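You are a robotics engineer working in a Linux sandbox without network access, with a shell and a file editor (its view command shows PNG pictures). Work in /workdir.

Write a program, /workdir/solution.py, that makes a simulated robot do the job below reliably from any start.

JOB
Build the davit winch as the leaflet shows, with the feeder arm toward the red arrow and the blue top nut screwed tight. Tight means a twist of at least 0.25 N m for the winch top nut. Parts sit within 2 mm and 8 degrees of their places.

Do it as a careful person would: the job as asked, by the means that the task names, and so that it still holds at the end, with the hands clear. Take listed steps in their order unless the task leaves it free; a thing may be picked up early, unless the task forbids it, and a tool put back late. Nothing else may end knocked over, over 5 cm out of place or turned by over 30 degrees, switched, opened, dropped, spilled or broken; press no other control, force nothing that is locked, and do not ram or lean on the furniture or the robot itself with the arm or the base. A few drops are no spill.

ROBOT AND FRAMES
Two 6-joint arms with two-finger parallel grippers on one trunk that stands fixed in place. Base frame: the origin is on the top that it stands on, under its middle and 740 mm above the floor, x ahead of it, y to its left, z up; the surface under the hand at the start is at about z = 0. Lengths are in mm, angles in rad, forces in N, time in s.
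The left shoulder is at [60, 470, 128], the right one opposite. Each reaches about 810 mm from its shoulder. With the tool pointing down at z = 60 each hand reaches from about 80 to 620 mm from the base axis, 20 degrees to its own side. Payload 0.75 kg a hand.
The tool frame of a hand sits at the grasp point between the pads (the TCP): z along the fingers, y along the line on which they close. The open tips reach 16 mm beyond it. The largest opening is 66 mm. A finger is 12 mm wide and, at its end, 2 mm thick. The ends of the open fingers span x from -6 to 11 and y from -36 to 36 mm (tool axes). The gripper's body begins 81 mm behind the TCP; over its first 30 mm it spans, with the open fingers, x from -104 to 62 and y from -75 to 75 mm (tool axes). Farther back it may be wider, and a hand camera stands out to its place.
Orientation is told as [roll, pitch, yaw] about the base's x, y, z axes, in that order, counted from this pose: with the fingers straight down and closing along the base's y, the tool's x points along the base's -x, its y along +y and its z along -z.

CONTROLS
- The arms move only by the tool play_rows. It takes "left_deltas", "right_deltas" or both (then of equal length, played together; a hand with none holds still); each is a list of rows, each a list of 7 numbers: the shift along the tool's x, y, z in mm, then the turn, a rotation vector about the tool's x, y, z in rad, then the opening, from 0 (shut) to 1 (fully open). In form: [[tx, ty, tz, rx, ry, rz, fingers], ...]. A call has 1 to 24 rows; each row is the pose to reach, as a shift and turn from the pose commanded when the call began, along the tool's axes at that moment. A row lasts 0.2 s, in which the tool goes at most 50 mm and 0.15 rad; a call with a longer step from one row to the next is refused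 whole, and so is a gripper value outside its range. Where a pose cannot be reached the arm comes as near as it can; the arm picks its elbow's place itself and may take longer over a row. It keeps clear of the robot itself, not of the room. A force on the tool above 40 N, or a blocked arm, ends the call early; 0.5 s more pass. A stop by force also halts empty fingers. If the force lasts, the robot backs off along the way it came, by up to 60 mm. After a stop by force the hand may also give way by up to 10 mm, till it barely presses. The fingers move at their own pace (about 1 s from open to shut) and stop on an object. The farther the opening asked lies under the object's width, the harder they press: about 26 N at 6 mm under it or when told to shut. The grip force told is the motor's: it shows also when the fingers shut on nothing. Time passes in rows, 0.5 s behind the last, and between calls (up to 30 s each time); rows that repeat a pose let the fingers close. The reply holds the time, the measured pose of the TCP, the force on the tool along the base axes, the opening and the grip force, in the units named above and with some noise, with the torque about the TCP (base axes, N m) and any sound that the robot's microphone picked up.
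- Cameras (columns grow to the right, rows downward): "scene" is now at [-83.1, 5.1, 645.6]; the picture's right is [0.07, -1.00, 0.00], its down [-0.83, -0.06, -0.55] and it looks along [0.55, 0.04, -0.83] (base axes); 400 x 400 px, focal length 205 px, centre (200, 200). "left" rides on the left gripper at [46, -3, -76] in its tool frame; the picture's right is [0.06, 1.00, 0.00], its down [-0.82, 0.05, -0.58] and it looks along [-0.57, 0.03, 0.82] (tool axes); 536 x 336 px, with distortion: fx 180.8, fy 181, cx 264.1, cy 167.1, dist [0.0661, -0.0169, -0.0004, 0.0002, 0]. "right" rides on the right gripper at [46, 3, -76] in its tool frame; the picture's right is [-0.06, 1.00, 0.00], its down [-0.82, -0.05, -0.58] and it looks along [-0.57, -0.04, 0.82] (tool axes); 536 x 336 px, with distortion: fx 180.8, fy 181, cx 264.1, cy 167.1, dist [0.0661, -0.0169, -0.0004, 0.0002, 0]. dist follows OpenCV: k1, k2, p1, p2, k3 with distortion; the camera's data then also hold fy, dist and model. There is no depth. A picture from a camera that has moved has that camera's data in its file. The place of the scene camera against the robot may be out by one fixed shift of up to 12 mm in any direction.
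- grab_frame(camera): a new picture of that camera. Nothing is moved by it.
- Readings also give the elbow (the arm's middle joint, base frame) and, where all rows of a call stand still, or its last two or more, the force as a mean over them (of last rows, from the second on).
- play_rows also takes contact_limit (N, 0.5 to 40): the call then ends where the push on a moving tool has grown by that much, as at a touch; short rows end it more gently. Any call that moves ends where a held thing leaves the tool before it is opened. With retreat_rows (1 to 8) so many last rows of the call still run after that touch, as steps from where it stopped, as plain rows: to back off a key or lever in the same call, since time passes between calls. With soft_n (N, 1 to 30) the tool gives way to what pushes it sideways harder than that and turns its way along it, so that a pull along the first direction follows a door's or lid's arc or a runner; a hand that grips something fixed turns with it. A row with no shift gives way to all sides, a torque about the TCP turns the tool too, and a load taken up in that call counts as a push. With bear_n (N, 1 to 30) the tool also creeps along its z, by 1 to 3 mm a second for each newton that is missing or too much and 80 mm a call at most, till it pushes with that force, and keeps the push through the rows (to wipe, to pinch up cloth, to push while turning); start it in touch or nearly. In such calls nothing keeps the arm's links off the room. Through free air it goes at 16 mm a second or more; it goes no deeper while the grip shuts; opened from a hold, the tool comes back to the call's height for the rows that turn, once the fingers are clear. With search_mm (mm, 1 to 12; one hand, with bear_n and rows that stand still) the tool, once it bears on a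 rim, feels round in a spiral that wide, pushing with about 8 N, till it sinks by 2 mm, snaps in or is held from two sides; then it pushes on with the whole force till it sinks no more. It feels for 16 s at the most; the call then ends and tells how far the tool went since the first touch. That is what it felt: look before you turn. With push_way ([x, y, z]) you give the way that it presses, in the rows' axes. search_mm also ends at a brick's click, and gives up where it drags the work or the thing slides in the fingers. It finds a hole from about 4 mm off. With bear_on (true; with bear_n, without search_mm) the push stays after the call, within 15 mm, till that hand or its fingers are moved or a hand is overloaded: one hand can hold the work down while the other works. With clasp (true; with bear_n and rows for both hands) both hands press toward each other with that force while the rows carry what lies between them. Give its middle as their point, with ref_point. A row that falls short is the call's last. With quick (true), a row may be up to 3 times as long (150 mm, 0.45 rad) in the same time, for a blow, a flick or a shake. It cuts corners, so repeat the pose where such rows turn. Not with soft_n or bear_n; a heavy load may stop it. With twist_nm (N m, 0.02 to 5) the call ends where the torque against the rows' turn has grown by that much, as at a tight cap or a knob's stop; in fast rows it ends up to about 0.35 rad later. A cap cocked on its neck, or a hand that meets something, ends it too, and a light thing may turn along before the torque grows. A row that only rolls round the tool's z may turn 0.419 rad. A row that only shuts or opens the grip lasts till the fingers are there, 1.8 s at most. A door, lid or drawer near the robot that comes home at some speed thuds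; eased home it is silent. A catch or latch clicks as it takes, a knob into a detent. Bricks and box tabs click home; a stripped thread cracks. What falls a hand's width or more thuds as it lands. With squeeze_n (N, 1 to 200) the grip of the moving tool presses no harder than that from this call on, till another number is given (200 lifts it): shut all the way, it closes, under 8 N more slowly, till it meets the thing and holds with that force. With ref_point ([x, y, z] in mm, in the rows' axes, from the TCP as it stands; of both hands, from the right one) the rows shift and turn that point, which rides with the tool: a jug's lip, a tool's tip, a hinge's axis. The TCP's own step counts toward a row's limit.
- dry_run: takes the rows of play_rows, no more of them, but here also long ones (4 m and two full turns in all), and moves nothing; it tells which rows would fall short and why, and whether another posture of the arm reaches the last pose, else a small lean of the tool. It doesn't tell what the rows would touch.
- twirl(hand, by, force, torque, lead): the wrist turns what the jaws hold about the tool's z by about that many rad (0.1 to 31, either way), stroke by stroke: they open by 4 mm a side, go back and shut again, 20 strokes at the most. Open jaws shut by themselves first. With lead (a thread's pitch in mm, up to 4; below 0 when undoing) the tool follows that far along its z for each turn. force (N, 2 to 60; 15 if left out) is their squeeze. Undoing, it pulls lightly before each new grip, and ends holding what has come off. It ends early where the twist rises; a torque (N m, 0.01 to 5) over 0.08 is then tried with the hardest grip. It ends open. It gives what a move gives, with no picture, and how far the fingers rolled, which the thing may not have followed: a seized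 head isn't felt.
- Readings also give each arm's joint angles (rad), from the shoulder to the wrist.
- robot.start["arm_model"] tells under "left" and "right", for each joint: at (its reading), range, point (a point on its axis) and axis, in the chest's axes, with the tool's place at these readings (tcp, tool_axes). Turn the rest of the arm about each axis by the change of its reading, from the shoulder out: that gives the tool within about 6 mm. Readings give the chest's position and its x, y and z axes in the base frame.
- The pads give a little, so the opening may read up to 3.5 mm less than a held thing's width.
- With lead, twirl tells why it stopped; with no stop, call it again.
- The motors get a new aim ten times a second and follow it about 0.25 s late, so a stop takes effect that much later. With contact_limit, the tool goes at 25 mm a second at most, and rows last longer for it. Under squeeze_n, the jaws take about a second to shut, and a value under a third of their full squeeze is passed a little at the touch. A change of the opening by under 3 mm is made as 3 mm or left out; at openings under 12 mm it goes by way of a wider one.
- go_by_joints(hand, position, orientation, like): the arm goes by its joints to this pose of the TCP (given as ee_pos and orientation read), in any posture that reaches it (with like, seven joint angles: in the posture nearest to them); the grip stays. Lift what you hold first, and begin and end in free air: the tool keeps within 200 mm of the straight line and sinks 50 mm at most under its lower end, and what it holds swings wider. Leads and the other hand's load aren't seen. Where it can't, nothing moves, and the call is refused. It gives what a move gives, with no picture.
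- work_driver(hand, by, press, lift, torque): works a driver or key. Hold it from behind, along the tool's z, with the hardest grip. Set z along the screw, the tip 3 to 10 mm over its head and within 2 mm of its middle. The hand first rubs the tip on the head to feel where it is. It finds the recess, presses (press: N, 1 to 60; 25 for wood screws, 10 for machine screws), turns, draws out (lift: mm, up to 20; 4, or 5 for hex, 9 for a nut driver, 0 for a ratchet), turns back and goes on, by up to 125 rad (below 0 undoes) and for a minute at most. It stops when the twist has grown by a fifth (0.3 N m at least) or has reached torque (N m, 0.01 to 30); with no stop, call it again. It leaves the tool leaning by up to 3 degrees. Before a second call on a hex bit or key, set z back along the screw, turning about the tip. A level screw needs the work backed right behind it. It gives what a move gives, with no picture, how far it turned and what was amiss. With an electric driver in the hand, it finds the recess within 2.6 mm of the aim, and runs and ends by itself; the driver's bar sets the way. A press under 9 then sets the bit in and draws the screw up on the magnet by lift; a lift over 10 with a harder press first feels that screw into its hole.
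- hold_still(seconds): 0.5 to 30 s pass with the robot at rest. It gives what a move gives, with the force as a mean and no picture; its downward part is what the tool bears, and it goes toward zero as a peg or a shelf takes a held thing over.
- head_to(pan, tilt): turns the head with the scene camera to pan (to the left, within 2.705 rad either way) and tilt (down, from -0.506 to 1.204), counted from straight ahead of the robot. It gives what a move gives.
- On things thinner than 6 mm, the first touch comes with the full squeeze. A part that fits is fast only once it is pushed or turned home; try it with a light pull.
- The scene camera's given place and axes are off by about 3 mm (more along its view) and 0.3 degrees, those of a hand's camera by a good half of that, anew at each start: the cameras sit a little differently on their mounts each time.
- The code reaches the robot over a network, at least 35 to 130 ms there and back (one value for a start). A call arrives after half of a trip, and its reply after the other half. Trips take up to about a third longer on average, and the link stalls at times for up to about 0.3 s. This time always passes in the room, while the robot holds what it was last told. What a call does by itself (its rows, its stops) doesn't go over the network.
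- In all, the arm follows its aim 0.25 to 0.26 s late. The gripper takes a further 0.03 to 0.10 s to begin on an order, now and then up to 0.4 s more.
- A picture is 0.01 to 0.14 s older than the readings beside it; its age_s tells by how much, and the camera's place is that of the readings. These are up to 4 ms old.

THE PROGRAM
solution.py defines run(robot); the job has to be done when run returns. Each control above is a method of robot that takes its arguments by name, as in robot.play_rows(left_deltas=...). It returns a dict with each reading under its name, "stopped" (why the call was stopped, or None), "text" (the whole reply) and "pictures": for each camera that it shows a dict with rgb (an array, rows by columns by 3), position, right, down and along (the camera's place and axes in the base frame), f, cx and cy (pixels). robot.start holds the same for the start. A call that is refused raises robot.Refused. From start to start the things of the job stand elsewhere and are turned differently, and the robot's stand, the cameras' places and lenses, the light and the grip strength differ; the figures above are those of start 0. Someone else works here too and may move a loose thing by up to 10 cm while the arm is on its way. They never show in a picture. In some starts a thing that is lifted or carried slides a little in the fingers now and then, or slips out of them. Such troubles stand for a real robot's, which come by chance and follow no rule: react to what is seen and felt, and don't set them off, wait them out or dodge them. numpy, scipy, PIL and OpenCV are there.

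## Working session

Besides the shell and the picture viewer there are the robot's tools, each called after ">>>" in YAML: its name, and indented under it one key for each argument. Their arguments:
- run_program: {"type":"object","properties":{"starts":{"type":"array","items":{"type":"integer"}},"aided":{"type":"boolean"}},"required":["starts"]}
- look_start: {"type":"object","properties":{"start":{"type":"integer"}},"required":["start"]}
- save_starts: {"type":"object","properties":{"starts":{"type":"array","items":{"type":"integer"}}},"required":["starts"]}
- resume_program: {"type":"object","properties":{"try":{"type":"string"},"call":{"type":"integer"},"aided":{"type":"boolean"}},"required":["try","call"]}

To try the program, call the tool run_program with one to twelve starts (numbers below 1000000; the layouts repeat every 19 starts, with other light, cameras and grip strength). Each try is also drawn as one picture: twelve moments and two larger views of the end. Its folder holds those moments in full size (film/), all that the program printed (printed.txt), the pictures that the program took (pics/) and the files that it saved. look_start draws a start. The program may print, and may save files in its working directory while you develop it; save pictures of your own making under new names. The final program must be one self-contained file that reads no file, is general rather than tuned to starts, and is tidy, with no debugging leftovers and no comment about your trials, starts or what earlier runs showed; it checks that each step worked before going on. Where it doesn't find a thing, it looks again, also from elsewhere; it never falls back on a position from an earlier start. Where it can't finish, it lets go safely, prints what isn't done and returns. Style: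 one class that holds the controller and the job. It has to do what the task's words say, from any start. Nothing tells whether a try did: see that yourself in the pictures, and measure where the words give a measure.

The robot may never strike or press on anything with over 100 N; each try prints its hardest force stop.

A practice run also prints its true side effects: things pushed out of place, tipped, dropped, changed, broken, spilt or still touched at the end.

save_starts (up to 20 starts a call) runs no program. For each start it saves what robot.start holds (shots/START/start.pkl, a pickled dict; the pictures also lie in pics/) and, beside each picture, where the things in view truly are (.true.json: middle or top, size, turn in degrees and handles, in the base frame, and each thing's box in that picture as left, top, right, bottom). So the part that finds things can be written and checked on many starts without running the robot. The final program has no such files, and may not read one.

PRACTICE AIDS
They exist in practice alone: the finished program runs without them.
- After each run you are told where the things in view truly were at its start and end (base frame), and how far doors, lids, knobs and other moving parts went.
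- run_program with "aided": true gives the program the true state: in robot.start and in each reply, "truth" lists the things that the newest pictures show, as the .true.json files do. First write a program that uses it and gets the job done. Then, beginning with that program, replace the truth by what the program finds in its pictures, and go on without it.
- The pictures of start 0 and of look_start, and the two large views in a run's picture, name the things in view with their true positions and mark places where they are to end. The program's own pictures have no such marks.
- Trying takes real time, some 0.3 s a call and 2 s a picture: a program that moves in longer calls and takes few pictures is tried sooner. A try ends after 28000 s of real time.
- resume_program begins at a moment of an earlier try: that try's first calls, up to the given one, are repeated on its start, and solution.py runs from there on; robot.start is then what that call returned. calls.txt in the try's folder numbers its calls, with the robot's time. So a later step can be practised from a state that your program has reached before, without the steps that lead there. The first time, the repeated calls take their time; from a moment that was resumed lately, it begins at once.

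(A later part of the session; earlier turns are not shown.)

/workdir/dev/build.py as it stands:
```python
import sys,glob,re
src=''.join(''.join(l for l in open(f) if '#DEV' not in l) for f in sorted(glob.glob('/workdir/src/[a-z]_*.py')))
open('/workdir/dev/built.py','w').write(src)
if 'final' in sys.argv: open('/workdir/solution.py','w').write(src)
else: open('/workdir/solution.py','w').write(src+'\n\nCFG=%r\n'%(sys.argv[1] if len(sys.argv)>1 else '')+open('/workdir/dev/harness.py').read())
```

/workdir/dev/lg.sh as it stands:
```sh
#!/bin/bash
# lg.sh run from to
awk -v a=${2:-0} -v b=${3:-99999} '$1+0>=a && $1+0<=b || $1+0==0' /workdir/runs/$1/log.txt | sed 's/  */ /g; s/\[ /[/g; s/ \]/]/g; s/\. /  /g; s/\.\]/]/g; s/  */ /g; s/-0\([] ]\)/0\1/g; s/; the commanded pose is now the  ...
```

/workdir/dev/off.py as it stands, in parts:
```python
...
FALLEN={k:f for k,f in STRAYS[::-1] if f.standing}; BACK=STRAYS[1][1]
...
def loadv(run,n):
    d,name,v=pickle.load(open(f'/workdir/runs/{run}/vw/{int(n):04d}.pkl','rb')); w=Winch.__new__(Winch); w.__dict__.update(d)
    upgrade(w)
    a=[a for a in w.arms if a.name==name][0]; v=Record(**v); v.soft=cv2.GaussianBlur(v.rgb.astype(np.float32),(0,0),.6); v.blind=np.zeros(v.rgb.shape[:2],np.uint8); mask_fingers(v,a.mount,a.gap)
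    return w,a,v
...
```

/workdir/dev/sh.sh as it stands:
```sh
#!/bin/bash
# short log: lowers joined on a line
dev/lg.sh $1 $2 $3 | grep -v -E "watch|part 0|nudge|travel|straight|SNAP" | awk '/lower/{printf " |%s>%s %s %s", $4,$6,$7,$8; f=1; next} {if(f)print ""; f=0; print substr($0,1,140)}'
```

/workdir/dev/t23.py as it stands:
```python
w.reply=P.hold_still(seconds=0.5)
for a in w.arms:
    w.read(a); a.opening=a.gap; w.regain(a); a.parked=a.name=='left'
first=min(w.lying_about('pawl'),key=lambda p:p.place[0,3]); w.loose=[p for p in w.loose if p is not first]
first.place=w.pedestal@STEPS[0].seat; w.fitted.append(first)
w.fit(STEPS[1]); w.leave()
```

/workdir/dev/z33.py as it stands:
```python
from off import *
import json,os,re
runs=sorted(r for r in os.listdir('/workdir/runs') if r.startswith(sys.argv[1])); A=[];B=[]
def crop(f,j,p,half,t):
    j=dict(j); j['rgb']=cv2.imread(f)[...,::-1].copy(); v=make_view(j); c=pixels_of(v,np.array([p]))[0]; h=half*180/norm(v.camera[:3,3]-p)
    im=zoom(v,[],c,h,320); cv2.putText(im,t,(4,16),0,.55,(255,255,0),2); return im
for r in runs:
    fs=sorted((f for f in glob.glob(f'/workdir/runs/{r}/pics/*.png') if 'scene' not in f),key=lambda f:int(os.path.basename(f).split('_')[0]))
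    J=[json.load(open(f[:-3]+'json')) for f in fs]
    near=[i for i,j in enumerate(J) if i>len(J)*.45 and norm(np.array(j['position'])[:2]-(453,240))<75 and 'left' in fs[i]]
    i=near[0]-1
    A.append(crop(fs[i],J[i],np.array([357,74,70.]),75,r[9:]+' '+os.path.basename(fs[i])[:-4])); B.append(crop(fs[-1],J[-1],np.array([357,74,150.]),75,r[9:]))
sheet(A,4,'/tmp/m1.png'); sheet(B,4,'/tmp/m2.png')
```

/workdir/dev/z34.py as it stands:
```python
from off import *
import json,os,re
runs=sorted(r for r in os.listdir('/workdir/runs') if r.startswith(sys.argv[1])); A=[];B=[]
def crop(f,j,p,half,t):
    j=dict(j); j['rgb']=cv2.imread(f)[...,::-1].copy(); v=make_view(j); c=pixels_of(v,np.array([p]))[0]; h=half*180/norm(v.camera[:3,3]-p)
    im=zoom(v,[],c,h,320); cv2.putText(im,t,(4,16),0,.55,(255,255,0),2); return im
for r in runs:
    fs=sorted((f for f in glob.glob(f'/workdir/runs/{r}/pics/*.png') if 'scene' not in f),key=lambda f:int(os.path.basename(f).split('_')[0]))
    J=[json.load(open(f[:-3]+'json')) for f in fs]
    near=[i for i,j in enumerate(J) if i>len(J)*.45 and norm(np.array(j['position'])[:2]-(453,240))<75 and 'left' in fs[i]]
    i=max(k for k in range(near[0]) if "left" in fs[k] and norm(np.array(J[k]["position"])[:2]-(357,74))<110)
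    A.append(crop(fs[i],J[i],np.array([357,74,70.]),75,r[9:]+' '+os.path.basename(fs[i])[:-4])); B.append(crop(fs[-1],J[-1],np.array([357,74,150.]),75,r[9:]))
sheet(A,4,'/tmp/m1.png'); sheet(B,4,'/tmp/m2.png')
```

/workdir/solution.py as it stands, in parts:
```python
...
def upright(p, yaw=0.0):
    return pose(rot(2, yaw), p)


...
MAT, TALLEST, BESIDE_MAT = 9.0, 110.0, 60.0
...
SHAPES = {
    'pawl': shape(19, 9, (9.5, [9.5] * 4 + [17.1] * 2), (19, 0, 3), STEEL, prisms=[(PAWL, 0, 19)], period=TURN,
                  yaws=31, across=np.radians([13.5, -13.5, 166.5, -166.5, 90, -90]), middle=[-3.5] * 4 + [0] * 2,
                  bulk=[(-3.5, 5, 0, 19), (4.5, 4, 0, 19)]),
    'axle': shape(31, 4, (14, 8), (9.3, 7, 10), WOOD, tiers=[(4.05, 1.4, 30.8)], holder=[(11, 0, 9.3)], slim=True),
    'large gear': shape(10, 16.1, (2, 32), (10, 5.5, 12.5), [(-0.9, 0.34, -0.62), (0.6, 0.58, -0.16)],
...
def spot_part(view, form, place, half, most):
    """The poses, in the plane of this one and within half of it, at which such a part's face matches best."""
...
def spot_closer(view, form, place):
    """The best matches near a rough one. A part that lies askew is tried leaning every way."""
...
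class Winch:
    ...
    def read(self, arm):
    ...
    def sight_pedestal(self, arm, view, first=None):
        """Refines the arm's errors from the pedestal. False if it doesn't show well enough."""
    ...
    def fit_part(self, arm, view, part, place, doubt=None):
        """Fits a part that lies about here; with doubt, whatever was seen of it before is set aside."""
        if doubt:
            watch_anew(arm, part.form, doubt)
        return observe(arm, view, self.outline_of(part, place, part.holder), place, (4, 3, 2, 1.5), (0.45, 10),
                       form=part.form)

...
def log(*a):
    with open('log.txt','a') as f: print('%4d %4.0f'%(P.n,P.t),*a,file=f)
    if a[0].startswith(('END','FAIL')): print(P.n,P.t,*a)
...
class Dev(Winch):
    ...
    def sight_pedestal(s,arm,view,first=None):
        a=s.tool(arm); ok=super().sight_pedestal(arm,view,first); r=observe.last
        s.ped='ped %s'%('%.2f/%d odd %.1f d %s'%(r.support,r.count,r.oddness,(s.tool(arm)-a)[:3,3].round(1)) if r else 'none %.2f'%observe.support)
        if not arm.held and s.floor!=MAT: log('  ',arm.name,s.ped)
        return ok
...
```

```bash
cd /workdir; dev/sh.sh 052_start188 | grep -v " ped " | cut -c1-200
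```

```text
awk: fatal: cannot open file `/workdir/runs/052_start188/log.txt' for reading: No such file or directory
```

```bash
cd /workdir; dev/lg.sh 053_start188 | grep -v -E "nudge|SNAP" | cut -c1-170; cd dev; python3 - <<'EOF'
import glob,cv2,numpy as np,os
fs=sorted(glob.glob('/workdir/runs/053_start188/ov/*.jpg')); print([os.path.basename(f)[:4] for f in fs])
fs=fs[-24:]; ims=[]
for f in fs:
    im=cv2.imread(f); cx,cy=(536-264)*3,(336-110)*3
    im=cv2.resize(im[cy-240:cy+240,cx-240:cx+240],(266,266),interpolation=cv2.INTER_AREA); cv2.putText(im,os.path.basename(f)[:4],(4,16),0,.55,(0,255,255),2); ims.append(im)
while len(ims)%6: ims.append(0*ims[0])
cv2.imwrite('/tmp/m1.png',np.vstack([np.hstack(ims[i:i+6]) for i in range(0,len(ims),6)]))
EOF
```

```text
 40 139 CALL hold_still {'seconds': 0.5} | stopped: None | 
 41 140 regain left [0.2 0.1 -0.7] 
 42 140 regain right [-0.4 -0.4 -4.1] 
 42 140 PLAN pawl right cost 9.6 link 243 tilt 10.0 yaw 57.3 57.3 from [217 -242] to [78 -169 9] 1.7s
 43 146 travel right [215 -244 85] miss [-1.8 -1.8 -1.9]
 44 146 SETBACK pawl it is not where it was
 45 148 straight z 112.8 miss [-1.7 -2 -2.9] [-0.4 0.5 0.1] F [0.3, 0.6, -6.1]
 48 152 travel right [180 -127 164] miss [-1.7 -1.5 -4.2]
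 49 152 right ped none 1.00
 50 160 travel right [124 -215 164] miss [-0.9 -0.7 -2.3]
 51 160 right ped none 1.00
 51 160 found small gear [260.4 -202.2 9] 12.3 1.37
 51 160 found FALLEN h17 pawl [130 -239.4 9] 162.6 1.24
 51 160 RECOVERED False
 51 160 PLAN pawl FALLEN h17 rights=True right cost 3.4 link 305 tilt 50.0 yaw 162.6 60.0 from [130 -239] to [184 -134 9] 0.6s
 52 169 travel right [137 -241 82] miss [-2.1 -0.9 -0.7]
 53 169 part 0.63/54 odd 0.9 at [126.1 -237.1] 165.0 moved [-4 2.4] arm [0.4 0.1 -0.6] | ped none 0.00
 54 171 straight z 50.3 miss [0.2 0.4 0.2] [-0.1 0.5 -0.3] F [2.1, 0.3, 4.0]
 55 171 part 0.78/67 odd 1.3 at [126.3 -237.2] 165.3 moved [0.2 -0.1] arm [0.3 0.4 -0.5] | ped none 0.00
 57 173 part 0.77/57 odd 1.8 at [127.2 -237] 164.8 moved [0.9 0.1] arm [0.1 0.1 -0.9] | ped none 0.00
 59 174 part 0.73/54 odd 0.7 at [127.2 -237] 164.6 moved [0 0] arm [0.1 0.1 -0.1] | ped none 0.00
 60 176 gap 0 -> 8.6 32.6
 61 177 straight z 40.8 miss [0.3 0.3 -0.9] [0 0.1 0] F [-1.2, -0.6, -7.6]
 62 177 watch ['0.79/31', '0.83/29', '0.94/32'] dgrip [0 0 0] [0 0 0] off [-116.5 -2.1 14.1] [0.4 -0.3 104.9] | ped none 0.00
 63 183 travel right [188 -127 49] miss [0 -0.5 -1.1]
 64 183 watch ['0.74/29', '0.88/36'] dgrip [0 0 0] [0 0 0] off [-1.1 -0.6 24.5] [0.1 0.3 0.2] | ped none 0.00
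 66 185 watch ['0.59/23', '0.74/31'] dgrip [0 0 0] [0 0 0] off [0.5 0 4.7] [-0.1 0.9 0] | ped none 0.00
 66 185 lower 15.0 -> 13.7 [0.5 0] [-0.1 0.9 0] F [-3 -8 1]
 68 186 watch ['0.72/28'] dgrip [0 0 0] [0 0 0] off [-0.3 -0.2 -0.5] [-0.1 0.4 -0.1] | ped none 0.00
 68 186 lower 7.0 -> 8.5 [-0.3 -0.2] [-0.1 0.4 -0.1] F [3 9 8]
 70 188 gap 22.6 -> 22.4 0.0
 71 190 straight z 48.2 miss [-0.3 -1.2 -0.3] [0 0.2 0.3] F [0.9, 1.4, -6.5]
 71 190 PLAN pawl right cost 9.7 link 148 tilt 10.0 yaw 73.5 -16.5 from [184 -134] to [220 -205 9] 2.0s
 72 195 travel right [183 -136 85] miss [-0.1 -0.3 -0.8]
 73 195 part 0.89/62 odd 0.4 at [183.6 -135.3] 61.3 moved [-0.5 -1.2] arm [0 0 0] | ped 0.96/53 odd 1.1 d [-0.5 0.1 -0.3]
 74 197 straight z 52.7 miss [-1 -0.8 -1] [0.1 0.1 -0.1] F [-0.1, 0.8, 5.4]
 75 197 part 0.87/61 odd 1.1 at [183.5 -135.1] 61.5 moved [-0.1 0.2] arm [0 -0.2 0] | ped 0.98/49 odd 0.3 d [0 0.1 0]
 77 198 part 0.90/63 odd 0.5 at [183.5 -135.1] 61.2 moved [0 0] arm [0 0 0] | ped 0.84/42 odd 0.2 d [0 0 -0.1]
 79 200 part 0.80/56 odd 0.7 at [183.4 -135] 61.0 moved [0 0] arm [0 -0.1 0] | ped 0.86/42 odd 0.3 d [0 0 0]
 80 201 gap 0 -> 8.3 33.1
 81 203 straight z 49.4 miss [-0.1 -1.6 -0.9] [-0.1 -0.1 0.1] F [1.5, 0.3, -7.0]
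 82 203 watch ['0.38/11', '0.92/24', '1.00/26'] dgrip [-1.3 -0.4 -0.4] [0.1 -0.6 0.1] off [-65.7 41.2 13.5] [0.2 -0.2 91.5] | ped none 0.89
 83 207 travel right [216 -203 60] miss [-0.5 0.4 1.2]
 84 207 watch ['0.93/25', '0.92/24'] dgrip [0 0 0] [0 0 0] off [-0.7 -0.1 26.1] [-0.1 0.1 0.4] | ped none 0.00
 86 209 watch ['0.96/25', '0.92/23'] dgrip [0 0 0] [0 0 0] off [-0.4 -0.9 7.3] [-0.1 0.2 -0.4] | ped none 0.00
 86 209 lower 15.0 -> 16.3 [-0.4 -0.9] [-0.1 0.2 -0.4] F [0 1 5]
 88 210 watch ['0.92/24'] dgrip [0 0 0] [0 0 0] off [-0.5 -0.9 -0.4] [-0.1 0.2 -0.2] | ped none 0.00
 88 210 lower 7.0 -> 8.6 [-0.5 -0.9] [-0.1 0.2 -0.2] F [-2 -1 11]
 90 213 gap 22.3 -> 22.4 0.1
 91 215 straight z 59.9 miss [0.1 0 -1.4] [-0.1 0.1 -0.1] F [1.2, 0.1, -6.8]
 91 215 PLAN pawl right cost 4.6 link 299 tilt 36.0 yaw 163.5 58.3 from [220 -205] to [392 57 36] 0.1s
 93 222 travel right [221 -204 85] miss [-1 0.6 -0.8]
 94 222 part 0.70/52 odd 0.6 at [218.8 -205.3] -32.3 moved [-1 -0.4] arm [0.1 0 0.1] | ped none 0.00
 95 224 straight z 53.4 miss [-0.8 -0.1 0.3] [0.1 0.1 0.3] F [2.0, 0.2, 4.1]
 96 224 part 0.72/53 odd 0.4 at [218.8 -205.2] -32.2 moved [0 0.1] arm [0 0 0.1] | ped none 0.00
 98 226 part 0.76/56 odd 2.0 at [218.8 -205.6] -32.0 moved [0 -0.4] arm [-0.2 -0.3 -0.6] | ped none 0.00
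 100 227 part 0.78/67 odd 1.5 at [218.8 -205.9] -32.1 moved [0 -0.3] arm [-0.1 -0.2 -0.3] | ped none 0.00
 101 229 gap 0 -> 8.3 33.1
 102 230 straight z 49.2 miss [0 -0.2 -0.8] [0 0 0] F [-1.4, -0.8, -6.3]
 103 230 watch ['0.88/35', '0.90/36', '1.00/45'] dgrip [0 0 0] [0 0 0] off [309.4 64.6 -13.7] [-0.2 0.1 103.5] | ped none 0.00
 104 236 travel right [393 56 94] miss [-0.3 -0.2 0.6]
 105 236 watch ['0.62/25', '0.61/28'] dgrip [0 0 0] [0 0 0] off [0 1 32.9] [0.1 0 0] | ped 0.75/97 odd 0.9 d [0.4 -0.7 0]
 107 238 watch ['0.78/31', '0.87/39'] dgrip [0 0 0] [0 0 0] off [1 1.1 16.6] [-0.1 0 -0.2] | ped 0.73/82 odd 1.0 d [0 -0.3 0]
 107 238 lower 53.2 -> 52.6 [1 1.1] [-0.1 0 -0.2] F [0 0 3]
 109 239 watch ['0.70/28', '0.80/36'] dgrip [0 0 0] [0 0 0] off [0.5 -0.5 13.2] [-0.3 0.1 0.2] | ped 0.76/82 odd 0.8 d [0.1 0.1 0.2]
 109 239 lower 48.7 -> 49.2 [0.5 -0.5] [-0.3 0.1 0.2] F [-1 -2 3]
 111 240 watch ['0.75/30', '0.80/32'] dgrip [0 0 0] [0 0 0] off [-0.4 0.1 9.9] [-0.3 0.2 -0.1] | ped 0.74/73 odd 1.2 d [-0.2 -0.1 -0.3]
 111 240 lower 45.2 -> 45.9 [-0.4 0.1] [-0.3 0.2 -0.1] F [-2 0 2]
 113 242 watch ['0.65/17'] dgrip [0 0 0] [0 0 0] off [-1.4 -0.6 6.4] [-0.3 0.5 0.2] | ped 0.84/80 odd 0.8 d [0.1 -0.1 -0.1]
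 113 242 lower 38.2 -> 42.4 [-1.4 -0.6] [-0.3 0.5 0.2] F [-6 -8 6]
 114 248  {'bear_n': 5,  'search_mm': 3} |  3 (right hand): it sank and bears again, or is held from two sides | 
 115 249 regain right [0.1 -0.1 0] 
 116 249 watch ['0.63/12'] dgrip [0 0 0] [0 0 0] off [-0.6 -0.4 -0.1] [-0.4 0.7 -0.1] | ped 0.79/67 odd 0.7 d [0.2 -0.1 0]
 116 249 FELT [-0.5 -0.8 -6.5] level 35.9 F [-1.0, -1.3, 6.9]
 118 250 watch ['0.63/12'] dgrip [0 0 0] [0 0 0] off [-0.8 -0.3 -0.1] [-0.2 0.9 0.2] | ped 0.81/70 odd 0.8 d [-0.1 0.1 0]
 118 250 lower 34.0 -> 35.9 [-0.8 -0.3] [-0.2 0.9 0.2] F [2 3 8]
 120 252 gap 15.8 -> 15.4 0.0
 121 254 straight z 86.9 miss [-0.1 -0.1 -1.9] [-0.1 0.2 0.1] F [2.2, 3.4, -6.3]
 122 254 SEEN pawl 0.71/34 [0.1 0 0.1] ped 0.76/87 odd 0.5 d [0 -0.1 -0.3]
 123 259 travel right [390 -480 300] miss [1.3 0.8 -0.7]
 123 259 END wall 308
['0044', '0046', '0047', '0049', '0051', '0053', '0055', '0057', '0059', '0062', '0064', '0066', '0068', '0073', '0075', '0077', '0079', '0082', '0084', '0086', '0088', '0094', '0096', '0098', '0100', '0103', '0105', '0107', '0109', '0111', '0113', '0116', '0118', '0122']
```

View /tmp/m1.png

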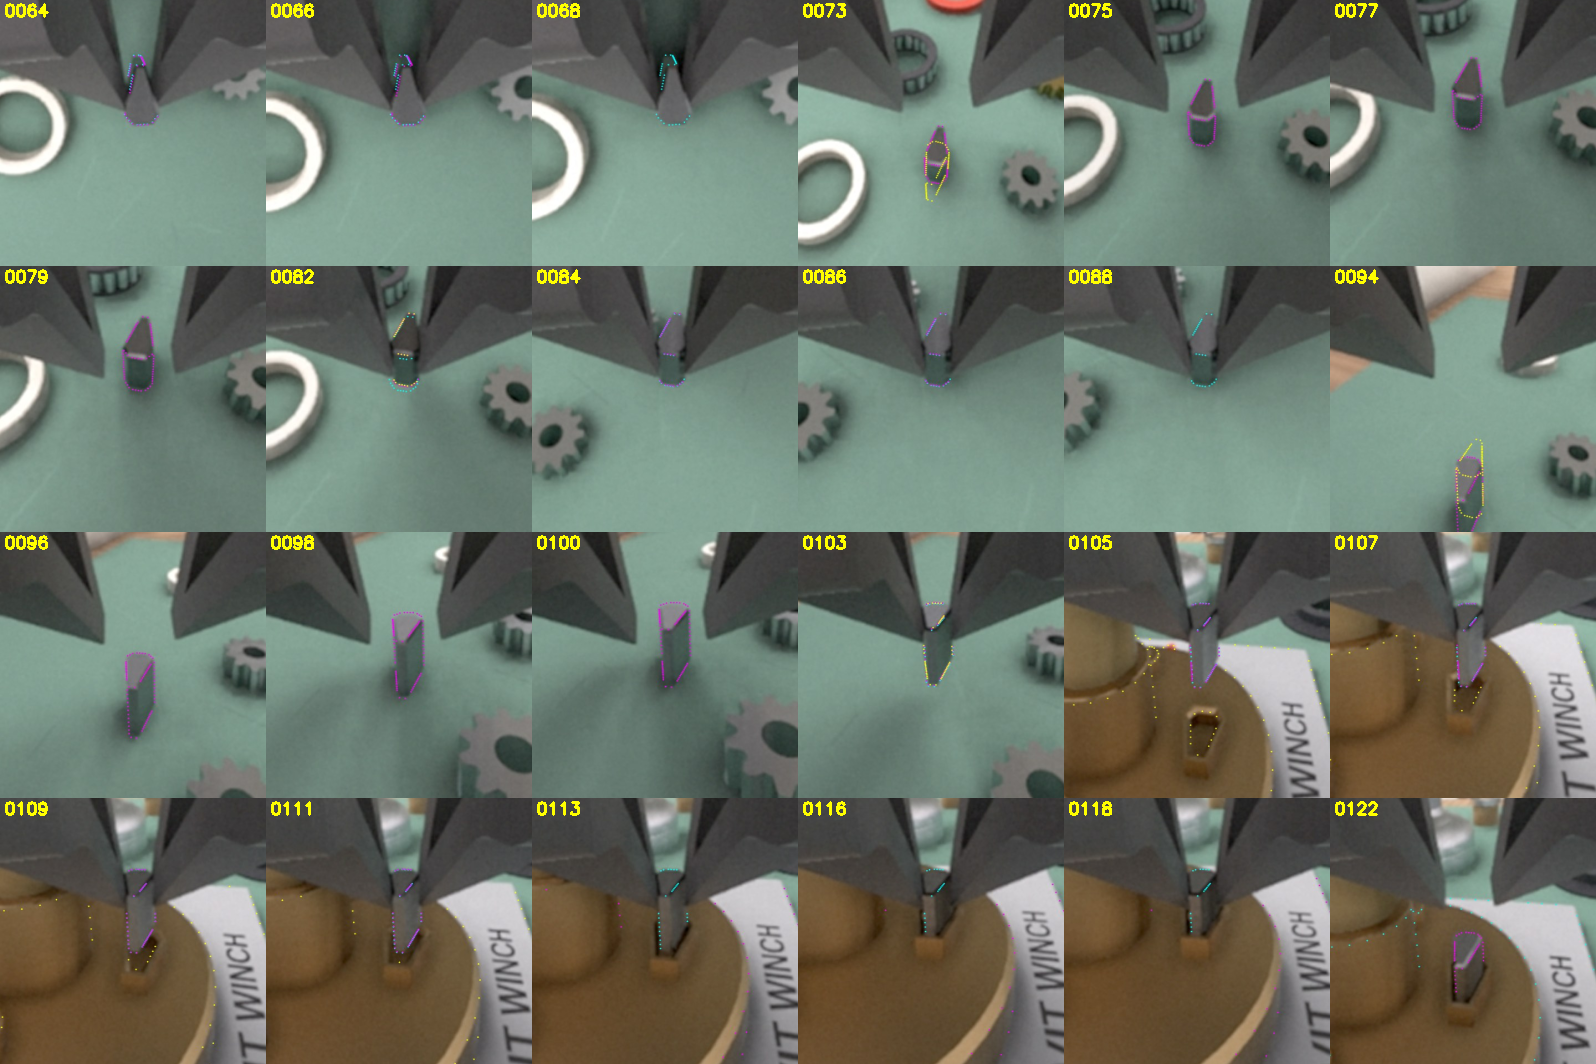

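```bash
cd /workdir/dev; cat > z55.py <<'EOF'
from off import *
import re,os
for run in ('024_start38','026_start38','028_start38','039_start123'):
    L=open(f'/workdir/runs/{run}/log.txt').read()
    for m in list(re.finditer(r'^\s*(\d+)\s+\d+\s+found FALLEN pawl \[\s*([-\d.]+)\s+([-\d.]+)',L,re.M))[:2]:
        n,at=int(m[1]),(float(m[2]),float(m[3]))
        for f in sorted(glob.glob(f'/workdir/runs/{run}/vw/*.pkl')):
            k=int(f[-8:-4])
            if not n-5<=k<=n+4: continue
            try: w,a,v=loadv(run,k)
            except Exception as e: continue
            w.loose=[p for p in w.loose if p.kind!='pawl']; w.sight_pedestal(a,v); txt=[]
            for nm,form in (('stand',SHAPES['pawl']),('flank',FALLEN['pawl']),('back',BACK)):
                hits=spot_part(v,form,upright([*at,MAT]),15,2)
                if form.standing: hits=[c for h in hits for c in spot_closer(v,form,h.place)]
                sc=[0]
                for h in hits:
                    fit=w.fit_part(a,v,Record(kind='pawl',form=form,place=h.place,holder=[]),h.place,2.5)
                    if fit: sc.append(h.match+fit.support-0.15*bool(form.standing))
                txt.append('%s %.2f'%(nm,max(sc)))
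            if any(not t.endswith('0.00') for t in txt): print(run,k,*txt)
EOF
timeout 200 python3 z55.py; cd ..; cp -r src src_054; python3 dev/build.py final; cp solution.py dev/final_054.py; awk 'length>120' solution.py; diff dev/final_050.py solution.py
```

```text
024_start38 37 stand 0.00 flank 0.55 back 0.00
024_start38 39 stand 0.95 flank 1.40 back 1.19
024_start38 41 stand 1.07 flank 0.00 back 0.00
024_start38 78 stand 0.00 flank 1.46 back 0.00
024_start38 81 stand 1.05 flank 1.40 back 0.00
024_start38 83 stand 1.01 flank 1.33 back 1.16
024_start38 85 stand 0.00 flank 1.48 back 0.94
024_start38 87 stand 0.00 flank 1.51 back 0.98
026_start38 37 stand 0.97 flank 0.74 back 0.00
026_start38 39 stand 1.02 flank 1.50 back 1.14
028_start38 37 stand 0.00 flank 0.72 back 0.00
028_start38 39 stand 0.00 flank 1.43 back 1.11
039_start123 38 stand 0.98 flank 0.46 back 0.00
039_start123 41 stand 1.04 flank 0.00 back 0.00
039_start123 43 stand 1.10 flank 1.35 back 1.38
039_start123 45 stand 1.11 flank 0.00 back 0.00
039_start123 47 stand 0.00 flank 0.59 back 0.00
039_start123 57 stand 0.00 flank 1.36 back 0.85
039_start123 59 stand 1.04 flank 1.51 back 1.18
432c432,433
<     bulk = [(x, min(widths) / 2 + 2, 0, axis + 6) for x in np.linspace(5 - half, half - 5, round(half / 6))]
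---
>     top = axis + max(axis, 6)
>     bulk = [(x, min(widths) / 2 + 2, 0, top) for x in np.linspace(5 - half, half - 5, round(half / 6))]
446a448
> # A fallen pawl lies on a flank, or on its back with the tip up.
447a450
>           ('pawl', fallen('pawl', 8.5, 0.2, [9.6, 9.6, 19, 19], 0, period=TURN / 2, yaws=16)),
```

>>> run_program:
  starts: [200,219,202,207,208,190,191,192,193,197,198,199]

```text
start 200: the program ran to its end; ended at 893 s after 758 calls; force stops 0; side effects: none; picture: runs/054_start200/film.png
truly, at the start (base frame, mm): gear axle middle [339.0, -120.0, 25.0], turned 45.0 degrees; large winch gear middle [297.0, -163.0, 14.0], turned 45.0 degrees; gear axle middle [297.0, -78.0, 25.0], turned 45.0 degrees; large winch gear middle [255.0, -120.0, 14.0], turned 45.0 degrees; thrust ring middle [233.0, -28.0, 13.0], turned 45.0 degrees; roller bearing middle [177.0, -85.0, 17.0], turned 45.0 degrees; bearing spacer middle [124.0, -138.0, 14.0], turned 45.0 degrees; roller bearing middle [124.0, -32.0, 17.0], turned 45.0 degrees; winch drum middle [453.0, 240.0, 49.0], turned 45.0 degrees; black tailing jaw middle [544.0, 106.0, 16.0], turned 45.0 degrees; grey tailing jaw middle [619.0, 180.0, 16.0], turned 45.0 degrees; line feeder arm middle [590.0, 300.0, 30.0], turned 45.0 degrees; winch spindle middle [182.0, 30.0, 58.0], turned 45.0 degrees; winch top nut middle [679.0, 240.0, 16.0], turned 45.0 degrees; winch leaflet middle [178.0, 277.0, 133.0], turned 43.0 degrees; winch pedestal middle [357.0, 74.0, 85.0], turned 45.0 degrees
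truly, at the end (base frame, mm): winch drum middle [357.0, 74.0, 78.0], turned 20.0 degrees; black tailing jaw middle [357.0, 74.0, 125.0], turned 18.0 degrees; grey tailing jaw middle [357.0, 74.0, 138.0], turned 10.0 degrees; line feeder arm middle [367.0, 84.0, 137.0], turned 44.0 degrees; winch spindle middle [357.0, 75.0, 125.0], turned 61.0 degrees; winch top nut middle [357.0, 74.0, 160.0], turned -29.0 degrees; winch leaflet middle [178.0, 277.0, 133.0], turned 43.0 degrees
thrust ring: it is not where it was
The winch is built, and its top nut is tight at 0.44 N m.

start 219: the program ran to its end; ended at 915 s after 777 calls; force stops 0; side effects: none; picture: runs/054_start219/film.png
truly, at the start (base frame, mm): gear axle middle [339.0, -120.0, 25.0], turned 45.0 degrees; large winch gear middle [297.0, -163.0, 14.0], turned 45.0 degrees; small winch gear middle [251.0, -209.0, 14.0], turned 45.0 degrees; gear axle middle [297.0, -78.0, 25.0], turned 45.0 degrees; large winch gear middle [255.0, -120.0, 14.0], turned 45.0 degrees; small winch gear middle [209.0, -166.0, 14.0], turned 45.0 degrees; thrust ring middle [233.0, -28.0, 13.0], turned 45.0 degrees; roller bearing middle [177.0, -85.0, 17.0], turned 45.0 degrees; bearing spacer middle [124.0, -138.0, 14.0], turned 45.0 degrees; roller bearing middle [124.0, -32.0, 17.0], turned 45.0 degrees; winch drum middle [453.0, 240.0, 49.0], turned 45.0 degrees; black tailing jaw middle [544.0, 106.0, 16.0], turned 45.0 degrees; grey tailing jaw middle [619.0, 180.0, 16.0], turned 45.0 degrees; line feeder arm middle [590.0, 300.0, 30.0], turned 45.0 degrees; winch spindle middle [182.0, 30.0, 58.0], turned 45.0 degrees; winch top nut middle [679.0, 240.0, 16.0], turned 45.0 degrees
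truly, at the end (base frame, mm): winch drum middle [358.0, 74.0, 78.0], turned 20.0 degrees; black tailing jaw middle [357.0, 74.0, 125.0], turned 29.0 degrees; grey tailing jaw middle [357.0, 74.0, 138.0], turned 9.0 degrees; line feeder arm middle [367.0, 84.0, 137.0], turned 43.0 degrees; winch spindle middle [357.0, 75.0, 125.0], turned 60.0 degrees; winch top nut middle [357.0, 74.0, 160.0], turned -89.0 degrees; winch leaflet middle [177.0, 278.0, 133.0], turned 43.0 degrees
The winch is built, and its top nut is tight at 0.40 N m.

start 202: the program ran to its end; ended at 939 s after 770 calls; force stops 0; side effects: none; picture: runs/054_start202/film.png
truly, at the start (base frame, mm): gear axle middle [339.0, -120.0, 25.0], turned 45.0 degrees; large winch gear middle [297.0, -163.0, 14.0], turned 45.0 degrees; small winch gear middle [251.0, -209.0, 14.0], turned 45.0 degrees; gear axle middle [297.0, -78.0, 25.0], turned 45.0 degrees; large winch gear middle [255.0, -120.0, 14.0], turned 45.0 degrees; thrust ring middle [233.0, -28.0, 13.0], turned 45.0 degrees; roller bearing middle [177.0, -85.0, 17.0], turned 45.0 degrees; bearing spacer middle [124.0, -138.0, 14.0], turned 45.0 degrees; roller bearing middle [124.0, -32.0, 17.0], turned 45.0 degrees; winch drum middle [453.0, 240.0, 49.0], turned 45.0 degrees; black tailing jaw middle [544.0, 106.0, 16.0], turned 45.0 degrees; grey tailing jaw middle [619.0, 180.0, 16.0], turned 45.0 degrees; line feeder arm middle [590.0, 300.0, 30.0], turned 45.0 degrees; winch spindle middle [182.0, 30.0, 58.0], turned 45.0 degrees; winch top nut middle [679.0, 240.0, 16.0], turned 45.0 degrees; winch pedestal middle [357.0, 74.0, 85.0], turned 45.0 degrees
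truly, at the end (base frame, mm): winch drum middle [358.0, 73.0, 78.0], turned 20.0 degrees; black tailing jaw middle [358.0, 74.0, 125.0], turned 20.0 degrees; grey tailing jaw middle [358.0, 74.0, 138.0], turned 10.0 degrees; line feeder arm middle [367.0, 83.0, 137.0], turned 43.0 degrees; winch spindle middle [357.0, 74.0, 125.0], turned 69.0 degrees; winch top nut middle [357.0, 74.0, 160.0], turned -22.0 degrees; winch leaflet middle [210.0, 310.0, 133.0], turned 46.0 degrees
small gear: it is not where it was
The winch is built, and its top nut is tight at 0.44 N m.

start 207: the program ran to its end; ended at 1005 s after 785 calls; force stops 0; side effects: none; picture: runs/054_start207/film.png
truly, at the start (base frame, mm): gear axle middle [339.0, -120.0, 25.0], turned 45.0 degrees; large winch gear middle [297.0, -163.0, 14.0], turned 45.0 degrees; small winch gear middle [251.0, -209.0, 14.0], turned 45.0 degrees; gear axle middle [297.0, -78.0, 25.0], turned 45.0 degrees; large winch gear middle [255.0, -120.0, 14.0], turned 45.0 degrees; small winch gear middle [209.0, -166.0, 14.0], turned 45.0 degrees; thrust ring middle [233.0, -28.0, 13.0], turned 45.0 degrees; roller bearing middle [177.0, -85.0, 17.0], turned 45.0 degrees; bearing spacer middle [124.0, -138.0, 14.0], turned 45.0 degrees; roller bearing middle [124.0, -32.0, 17.0], turned 45.0 degrees; winch drum middle [453.0, 240.0, 49.0], turned 45.0 degrees; black tailing jaw middle [544.0, 106.0, 16.0], turned 45.0 degrees; grey tailing jaw middle [619.0, 180.0, 16.0], turned 45.0 degrees; line feeder arm middle [590.0, 300.0, 30.0], turned 45.0 degrees; winch spindle middle [182.0, 30.0, 58.0], turned 45.0 degrees; winch top nut middle [679.0, 240.0, 16.0], turned 45.0 degrees
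truly, at the end (base frame, mm): winch drum middle [357.0, 74.0, 78.0], turned 20.0 degrees; black tailing jaw middle [357.0, 74.0, 125.0], turned 20.0 degrees; grey tailing jaw middle [357.0, 74.0, 138.0], turned 10.0 degrees; line feeder arm middle [367.0, 84.0, 137.0], turned 44.0 degrees; winch spindle middle [357.0, 75.0, 125.0], turned 60.0 degrees; winch top nut middle [357.0, 74.0, 160.0], turned -26.0 degrees; winch leaflet middle [196.0, 289.0, 133.0], turned 42.0 degrees
bearing: it is not where it was
The winch is built, and its top nut is tight at 0.45 N m.

start 208: the program ran to its end; ended at 843 s after 723 calls; force stops 0; side effects: none; picture: runs/054_start208/film.png
truly, at the start (base frame, mm): gear axle middle [339.0, -120.0, 25.0], turned 45.0 degrees; large winch gear middle [297.0, -163.0, 14.0], turned 45.0 degrees; gear axle middle [297.0, -78.0, 25.0], turned 45.0 degrees; large winch gear middle [255.0, -120.0, 14.0], turned 45.0 degrees; thrust ring middle [233.0, -28.0, 13.0], turned 45.0 degrees; roller bearing middle [177.0, -85.0, 17.0], turned 45.0 degrees; bearing spacer middle [124.0, -138.0, 14.0], turned 45.0 degrees; roller bearing middle [124.0, -32.0, 17.0], turned 45.0 degrees; winch drum middle [453.0, 240.0, 49.0], turned 45.0 degrees; black tailing jaw middle [544.0, 106.0, 16.0], turned 45.0 degrees; grey tailing jaw middle [619.0, 180.0, 16.0], turned 45.0 degrees; line feeder arm middle [590.0, 300.0, 30.0], turned 45.0 degrees; winch spindle middle [182.0, 30.0, 58.0], turned 45.0 degrees; winch top nut middle [679.0, 240.0, 16.0], turned 45.0 degrees; winch leaflet middle [167.0, 248.0, 133.0], turned 42.0 degrees; winch pedestal middle [357.0, 74.0, 85.0], turned 45.0 degrees
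truly, at the end (base frame, mm): winch drum middle [357.0, 73.0, 78.0], turned 23.0 degrees; black tailing jaw middle [357.0, 74.0, 125.0], turned 29.0 degrees; grey tailing jaw middle [357.0, 74.0, 138.0], turned 10.0 degrees; line feeder arm middle [367.0, 84.0, 137.0], turned 44.0 degrees; winch spindle middle [357.0, 74.0, 125.0], turned 60.0 degrees; winch top nut middle [357.0, 74.0, 160.0], turned -24.0 degrees; winch leaflet middle [167.0, 248.0, 133.0], turned 42.0 degrees
pawl: it is not where it was
The winch is built, and its top nut is tight at 0.43 N m.

start 190: the program ran to its end; ended at 880 s after 761 calls; force stops 0; side effects: none; picture: runs/054_start190/film.png
truly, at the start (base frame, mm): gear axle middle [339.0, -120.0, 25.0], turned 45.0 degrees; large winch gear middle [297.0, -163.0, 14.0], turned 45.0 degrees; small winch gear middle [251.0, -209.0, 14.0], turned 45.0 degrees; gear axle middle [297.0, -78.0, 25.0], turned 45.0 degrees; large winch gear middle [255.0, -120.0, 14.0], turned 45.0 degrees; small winch gear middle [209.0, -166.0, 14.0], turned 45.0 degrees; thrust ring middle [233.0, -28.0, 13.0], turned 45.0 degrees; roller bearing middle [177.0, -85.0, 17.0], turned 45.0 degrees; bearing spacer middle [124.0, -138.0, 14.0], turned 45.0 degrees; roller bearing middle [124.0, -32.0, 17.0], turned 45.0 degrees; winch drum middle [453.0, 240.0, 49.0], turned 45.0 degrees; black tailing jaw middle [544.0, 106.0, 16.0], turned 45.0 degrees; grey tailing jaw middle [619.0, 180.0, 16.0], turned 45.0 degrees; line feeder arm middle [590.0, 300.0, 30.0], turned 45.0 degrees; winch spindle middle [182.0, 30.0, 58.0], turned 45.0 degrees; winch top nut middle [679.0, 240.0, 16.0], turned 45.0 degrees
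truly, at the end (base frame, mm): winch drum middle [357.0, 75.0, 78.0], turned 23.0 degrees; black tailing jaw middle [358.0, 74.0, 125.0], turned 30.0 degrees; grey tailing jaw middle [357.0, 75.0, 138.0], turned 20.0 degrees; line feeder arm middle [367.0, 84.0, 137.0], turned 44.0 degrees; winch spindle middle [357.0, 75.0, 125.0], turned 62.0 degrees; winch top nut middle [357.0, 74.0, 160.0], turned -30.0 degrees; winch leaflet middle [197.0, 266.0, 133.0], turned 43.0 degrees
truly, parts that move: blue mailer front wall turns from 90 (shut) to 0 (open) degrees: 0 at the start, 0 to 0 on the way, 0 at the end
grey jaw: it is not where it was
The winch is built, and its top nut is tight at 0.36 N m.

start 191: the program ran to its end; ended at 963 s after 795 calls; force stops 0; side effects: none; picture: runs/054_start191/film.png
truly, at the start (base frame, mm): gear axle middle [339.0, -120.0, 25.0], turned 45.0 degrees; large winch gear middle [297.0, -163.0, 14.0], turned 45.0 degrees; gear axle middle [297.0, -78.0, 25.0], turned 45.0 degrees; large winch gear middle [255.0, -120.0, 14.0], turned 45.0 degrees; thrust ring middle [233.0, -28.0, 13.0], turned 45.0 degrees; roller bearing middle [177.0, -85.0, 17.0], turned 45.0 degrees; bearing spacer middle [124.0, -138.0, 14.0], turned 45.0 degrees; roller bearing middle [124.0, -32.0, 17.0], turned 45.0 degrees; winch drum middle [453.0, 240.0, 49.0], turned 45.0 degrees; black tailing jaw middle [544.0, 106.0, 16.0], turned 45.0 degrees; grey tailing jaw middle [619.0, 180.0, 16.0], turned 45.0 degrees; line feeder arm middle [590.0, 300.0, 30.0], turned 45.0 degrees; winch spindle middle [182.0, 30.0, 58.0], turned 45.0 degrees; winch top nut middle [679.0, 240.0, 16.0], turned 45.0 degrees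; winch leaflet middle [154.0, 250.0, 133.0], turned 44.0 degrees; winch pedestal middle [357.0, 74.0, 85.0], turned 45.0 degrees
truly, at the end (base frame, mm): winch drum middle [358.0, 74.0, 78.0], turned 20.0 degrees; black tailing jaw middle [358.0, 73.0, 125.0], turned 19.0 degrees; grey tailing jaw middle [358.0, 74.0, 138.0], turned 10.0 degrees; line feeder arm middle [368.0, 83.0, 137.0], turned 42.0 degrees; winch spindle middle [357.0, 74.0, 125.0], turned 61.0 degrees; winch top nut middle [357.0, 74.0, 160.0], turned -85.0 degrees; winch leaflet middle [154.0, 250.0, 133.0], turned 44.0 degrees
bearing: it slipped out of the fingers
The winch is built, and its top nut is tight at 0.44 N m.

start 192: the program ran to its end; ended at 876 s after 719 calls; force stops 0; side effects: none; picture: runs/054_start192/film.png
truly, at the start (base frame, mm): gear axle middle [339.0, -120.0, 25.0], turned 45.0 degrees; large winch gear middle [297.0, -163.0, 14.0], turned 45.0 degrees; small winch gear middle [251.0, -209.0, 14.0], turned 45.0 degrees; gear axle middle [297.0, -78.0, 25.0], turned 45.0 degrees; large winch gear middle [255.0, -120.0, 14.0], turned 45.0 degrees; small winch gear middle [209.0, -166.0, 14.0], turned 45.0 degrees; thrust ring middle [233.0, -28.0, 13.0], turned 45.0 degrees; roller bearing middle [177.0, -85.0, 17.0], turned 45.0 degrees; bearing spacer middle [124.0, -138.0, 14.0], turned 45.0 degrees; roller bearing middle [124.0, -32.0, 17.0], turned 45.0 degrees; winch drum middle [453.0, 240.0, 49.0], turned 45.0 degrees; black tailing jaw middle [544.0, 106.0, 16.0], turned 45.0 degrees; grey tailing jaw middle [619.0, 180.0, 16.0], turned 45.0 degrees; line feeder arm middle [590.0, 300.0, 30.0], turned 45.0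 degrees; winch spindle middle [182.0, 30.0, 58.0], turned 45.0 degrees; winch top nut middle [679.0, 240.0, 16.0], turned 45.0 degrees
truly, at the end (base frame, mm): winch drum middle [358.0, 74.0, 78.0], turned 20.0 degrees; black tailing jaw middle [357.0, 74.0, 125.0], turned 20.0 degrees; grey tailing jaw middle [357.0, 74.0, 138.0], turned 29.0 degrees; line feeder arm middle [367.0, 84.0, 137.0], turned 44.0 degrees; winch spindle middle [357.0, 74.0, 125.0], turned 60.0 degrees; winch top nut middle [357.0, 74.0, 160.0], turned -11.0 degrees; winch leaflet middle [151.0, 248.0, 133.0], turned 42.0 degrees
The winch is built, and its top nut is tight at 0.38 N m.

start 193: the program ran to its end; ended at 880 s after 753 calls; force stops 0; side effects: none; picture: runs/054_start193/film.png
truly, at the start (base frame, mm): gear axle middle [339.0, -120.0, 25.0], turned 45.0 degrees; large winch gear middle [297.0, -163.0, 14.0], turned 45.0 degrees; gear axle middle [297.0, -78.0, 25.0], turned 45.0 degrees; large winch gear middle [255.0, -120.0, 14.0], turned 45.0 degrees; thrust ring middle [233.0, -28.0, 13.0], turned 45.0 degrees; roller bearing middle [177.0, -85.0, 17.0], turned 45.0 degrees; bearing spacer middle [124.0, -138.0, 14.0], turned 45.0 degrees; roller bearing middle [124.0, -32.0, 17.0], turned 45.0 degrees; winch drum middle [453.0, 240.0, 49.0], turned 45.0 degrees; black tailing jaw middle [544.0, 106.0, 16.0], turned 45.0 degrees; grey tailing jaw middle [619.0, 180.0, 16.0], turned 45.0 degrees; line feeder arm middle [590.0, 300.0, 30.0], turned 45.0 degrees; winch spindle middle [182.0, 30.0, 58.0], turned 45.0 degrees; winch top nut middle [679.0, 240.0, 16.0], turned 45.0 degrees; winch pedestal middle [357.0, 74.0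, 85.0], turned 45.0 degrees; winch leaflet middle [144.0, 246.0, 133.0], turned 47.0 degrees
truly, at the end (base frame, mm): winch drum middle [358.0, 75.0, 78.0], turned 20.0 degrees; black tailing jaw middle [357.0, 75.0, 125.0], turned 38.0 degrees; grey tailing jaw middle [357.0, 74.0, 138.0], turned 10.0 degrees; line feeder arm middle [367.0, 84.0, 137.0], turned 46.0 degrees; winch spindle middle [357.0, 74.0, 125.0], turned 61.0 degrees; winch top nut middle [357.0, 74.0, 160.0], turned -82.0 degrees; winch leaflet middle [144.0, 246.0, 133.0], turned 47.0 degrees
The winch is built, and its top nut is tight at 0.45 N m.

start 197: the program ran to its end; ended at 874 s after 748 calls; force stops 0; side effects: none; picture: runs/054_start197/film.png
truly, at the start (base frame, mm): gear axle middle [339.0, -120.0, 25.0], turned 45.0 degrees; large winch gear middle [297.0, -163.0, 14.0], turned 45.0 degrees; small winch gear middle [251.0, -209.0, 14.0], turned 45.0 degrees; gear axle middle [297.0, -78.0, 25.0], turned 45.0 degrees; large winch gear middle [255.0, -120.0, 14.0], turned 45.0 degrees; small winch gear middle [209.0, -166.0, 14.0], turned 45.0 degrees; thrust ring middle [233.0, -28.0, 13.0], turned 45.0 degrees; roller bearing middle [177.0, -85.0, 17.0], turned 45.0 degrees; bearing spacer middle [124.0, -138.0, 14.0], turned 45.0 degrees; roller bearing middle [124.0, -32.0, 17.0], turned 45.0 degrees; winch drum middle [453.0, 240.0, 49.0], turned 45.0 degrees; black tailing jaw middle [544.0, 106.0, 16.0], turned 45.0 degrees; grey tailing jaw middle [619.0, 180.0, 16.0], turned 45.0 degrees; line feeder arm middle [590.0, 300.0, 30.0], turned 45.0 degrees; winch spindle middle [182.0, 30.0, 58.0], turned 45.0 degrees; winch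 top nut middle [679.0, 240.0, 16.0], turned 45.0 degrees
truly, at the end (base frame, mm): winch drum middle [358.0, 75.0, 78.0], turned 27.0 degrees; black tailing jaw middle [357.0, 74.0, 125.0], turned 30.0 degrees; grey tailing jaw middle [357.0, 74.0, 138.0], turned 10.0 degrees; line feeder arm middle [367.0, 84.0, 137.0], turned 43.0 degrees; winch spindle middle [357.0, 74.0, 125.0], turned 61.0 degrees; winch top nut middle [357.0, 74.0, 160.0], turned -28.0 degrees; winch leaflet middle [164.0, 252.0, 133.0], turned 44.0 degrees
drum: a move was cut short (stopped in row 5 (left hand): the held thing left the tool; the commanded pose is now the measured one)
The winch is built, and its top nut is tight at 0.43 N m.

start 198: the program ran to its end; ended at 936 s after 780 calls; force stops 0; side effects: none; picture: runs/054_start198/film.png
truly, at the start (base frame, mm): gear axle middle [339.0, -120.0, 25.0], turned 45.0 degrees; large winch gear middle [297.0, -163.0, 14.0], turned 45.0 degrees; small winch gear middle [251.0, -209.0, 14.0], turned 45.0 degrees; gear axle middle [297.0, -78.0, 25.0], turned 45.0 degrees; large winch gear middle [255.0, -120.0, 14.0], turned 45.0 degrees; small winch gear middle [209.0, -166.0, 14.0], turned 45.0 degrees; thrust ring middle [233.0, -28.0, 13.0], turned 45.0 degrees; roller bearing middle [177.0, -85.0, 17.0], turned 45.0 degrees; bearing spacer middle [124.0, -138.0, 14.0], turned 45.0 degrees; roller bearing middle [124.0, -32.0, 17.0], turned 45.0 degrees; winch drum middle [453.0, 240.0, 49.0], turned 45.0 degrees; black tailing jaw middle [544.0, 106.0, 16.0], turned 45.0 degrees; grey tailing jaw middle [619.0, 180.0, 16.0], turned 45.0 degrees; line feeder arm middle [590.0, 300.0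, 30.0], turned 45.0 degrees; winch spindle middle [182.0, 30.0, 58.0], turned 45.0 degrees; winch top nut middle [679.0, 240.0, 16.0], turned 45.0 degrees
truly, at the end (base frame, mm): winch drum middle [357.0, 75.0, 78.0], turned 24.0 degrees; black tailing jaw middle [358.0, 74.0, 125.0], turned 20.0 degrees; grey tailing jaw middle [357.0, 74.0, 138.0], turned 11.0 degrees; line feeder arm middle [367.0, 84.0, 137.0], turned 45.0 degrees; winch spindle middle [357.0, 74.0, 125.0], turned 62.0 degrees; winch top nut middle [357.0, 74.0, 160.0], turned -29.0 degrees; winch leaflet middle [156.0, 245.0, 133.0], turned 44.0 degrees
large gear: the part is not where it was
The winch is built, and its top nut is tight at 0.37 N m.

start 199: the program ran to its end; ended at 859 s after 733 calls; force stops 0; side effects: none; picture: runs/054_start199/film.png
truly, at the start (base frame, mm): gear axle middle [339.0, -120.0, 25.0], turned 45.0 degrees; large winch gear middle [297.0, -163.0, 14.0], turned 45.0 degrees; small winch gear middle [251.0, -209.0, 14.0], turned 45.0 degrees; gear axle middle [297.0, -78.0, 25.0], turned 45.0 degrees; large winch gear middle [255.0, -120.0, 14.0], turned 45.0 degrees; small winch gear middle [209.0, -166.0, 14.0], turned 45.0 degrees; thrust ring middle [233.0, -28.0, 13.0], turned 45.0 degrees; roller bearing middle [177.0, -85.0, 17.0], turned 45.0 degrees; bearing spacer middle [124.0, -138.0, 14.0], turned 45.0 degrees; roller bearing middle [124.0, -32.0, 17.0], turned 45.0 degrees; winch drum middle [453.0, 240.0, 49.0], turned 45.0 degrees; black tailing jaw middle [544.0, 106.0, 16.0], turned 45.0 degrees; grey tailing jaw middle [619.0, 180.0, 16.0], turned 45.0 degrees; line feeder arm middle [590.0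, 300.0, 30.0], turned 45.0 degrees; winch spindle middle [182.0, 30.0, 58.0], turned 45.0 degrees; winch top nut middle [679.0, 240.0, 16.0], turned 45.0 degrees
truly, at the end (base frame, mm): winch drum middle [358.0, 73.0, 78.0], turned 22.0 degrees; black tailing jaw middle [357.0, 74.0, 125.0], turned 29.0 degrees; grey tailing jaw middle [357.0, 74.0, 138.0], turned 0.0 degrees; line feeder arm middle [367.0, 84.0, 137.0], turned 44.0 degrees; winch spindle middle [357.0, 74.0, 125.0], turned 61.0 degrees; winch top nut middle [357.0, 74.0, 160.0], turned -42.0 degrees; winch leaflet middle [160.0, 233.0, 133.0], turned 46.0 degrees
The winch is built, and its top nut is tight at 0.44 N m.
```

```bash
cd /workdir; cmp solution.py dev/final_054.py && echo same; cd dev; python3 z33.py 054; cp /tmp/m1.png /tmp/a1.png; python3 z34.py 054; ls -la /tmp/a1.png /tmp/m1.png /tmp/m2.png
```

```text
same
-rw-r--r-- 1 agent agent 1606324 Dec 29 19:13 /tmp/a1.png
-rw-r--r-- 1 agent agent 1730845 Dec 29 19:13 /tmp/m1.png
-rw-r--r-- 1 agent agent 1867713 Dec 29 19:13 /tmp/m2.png
```

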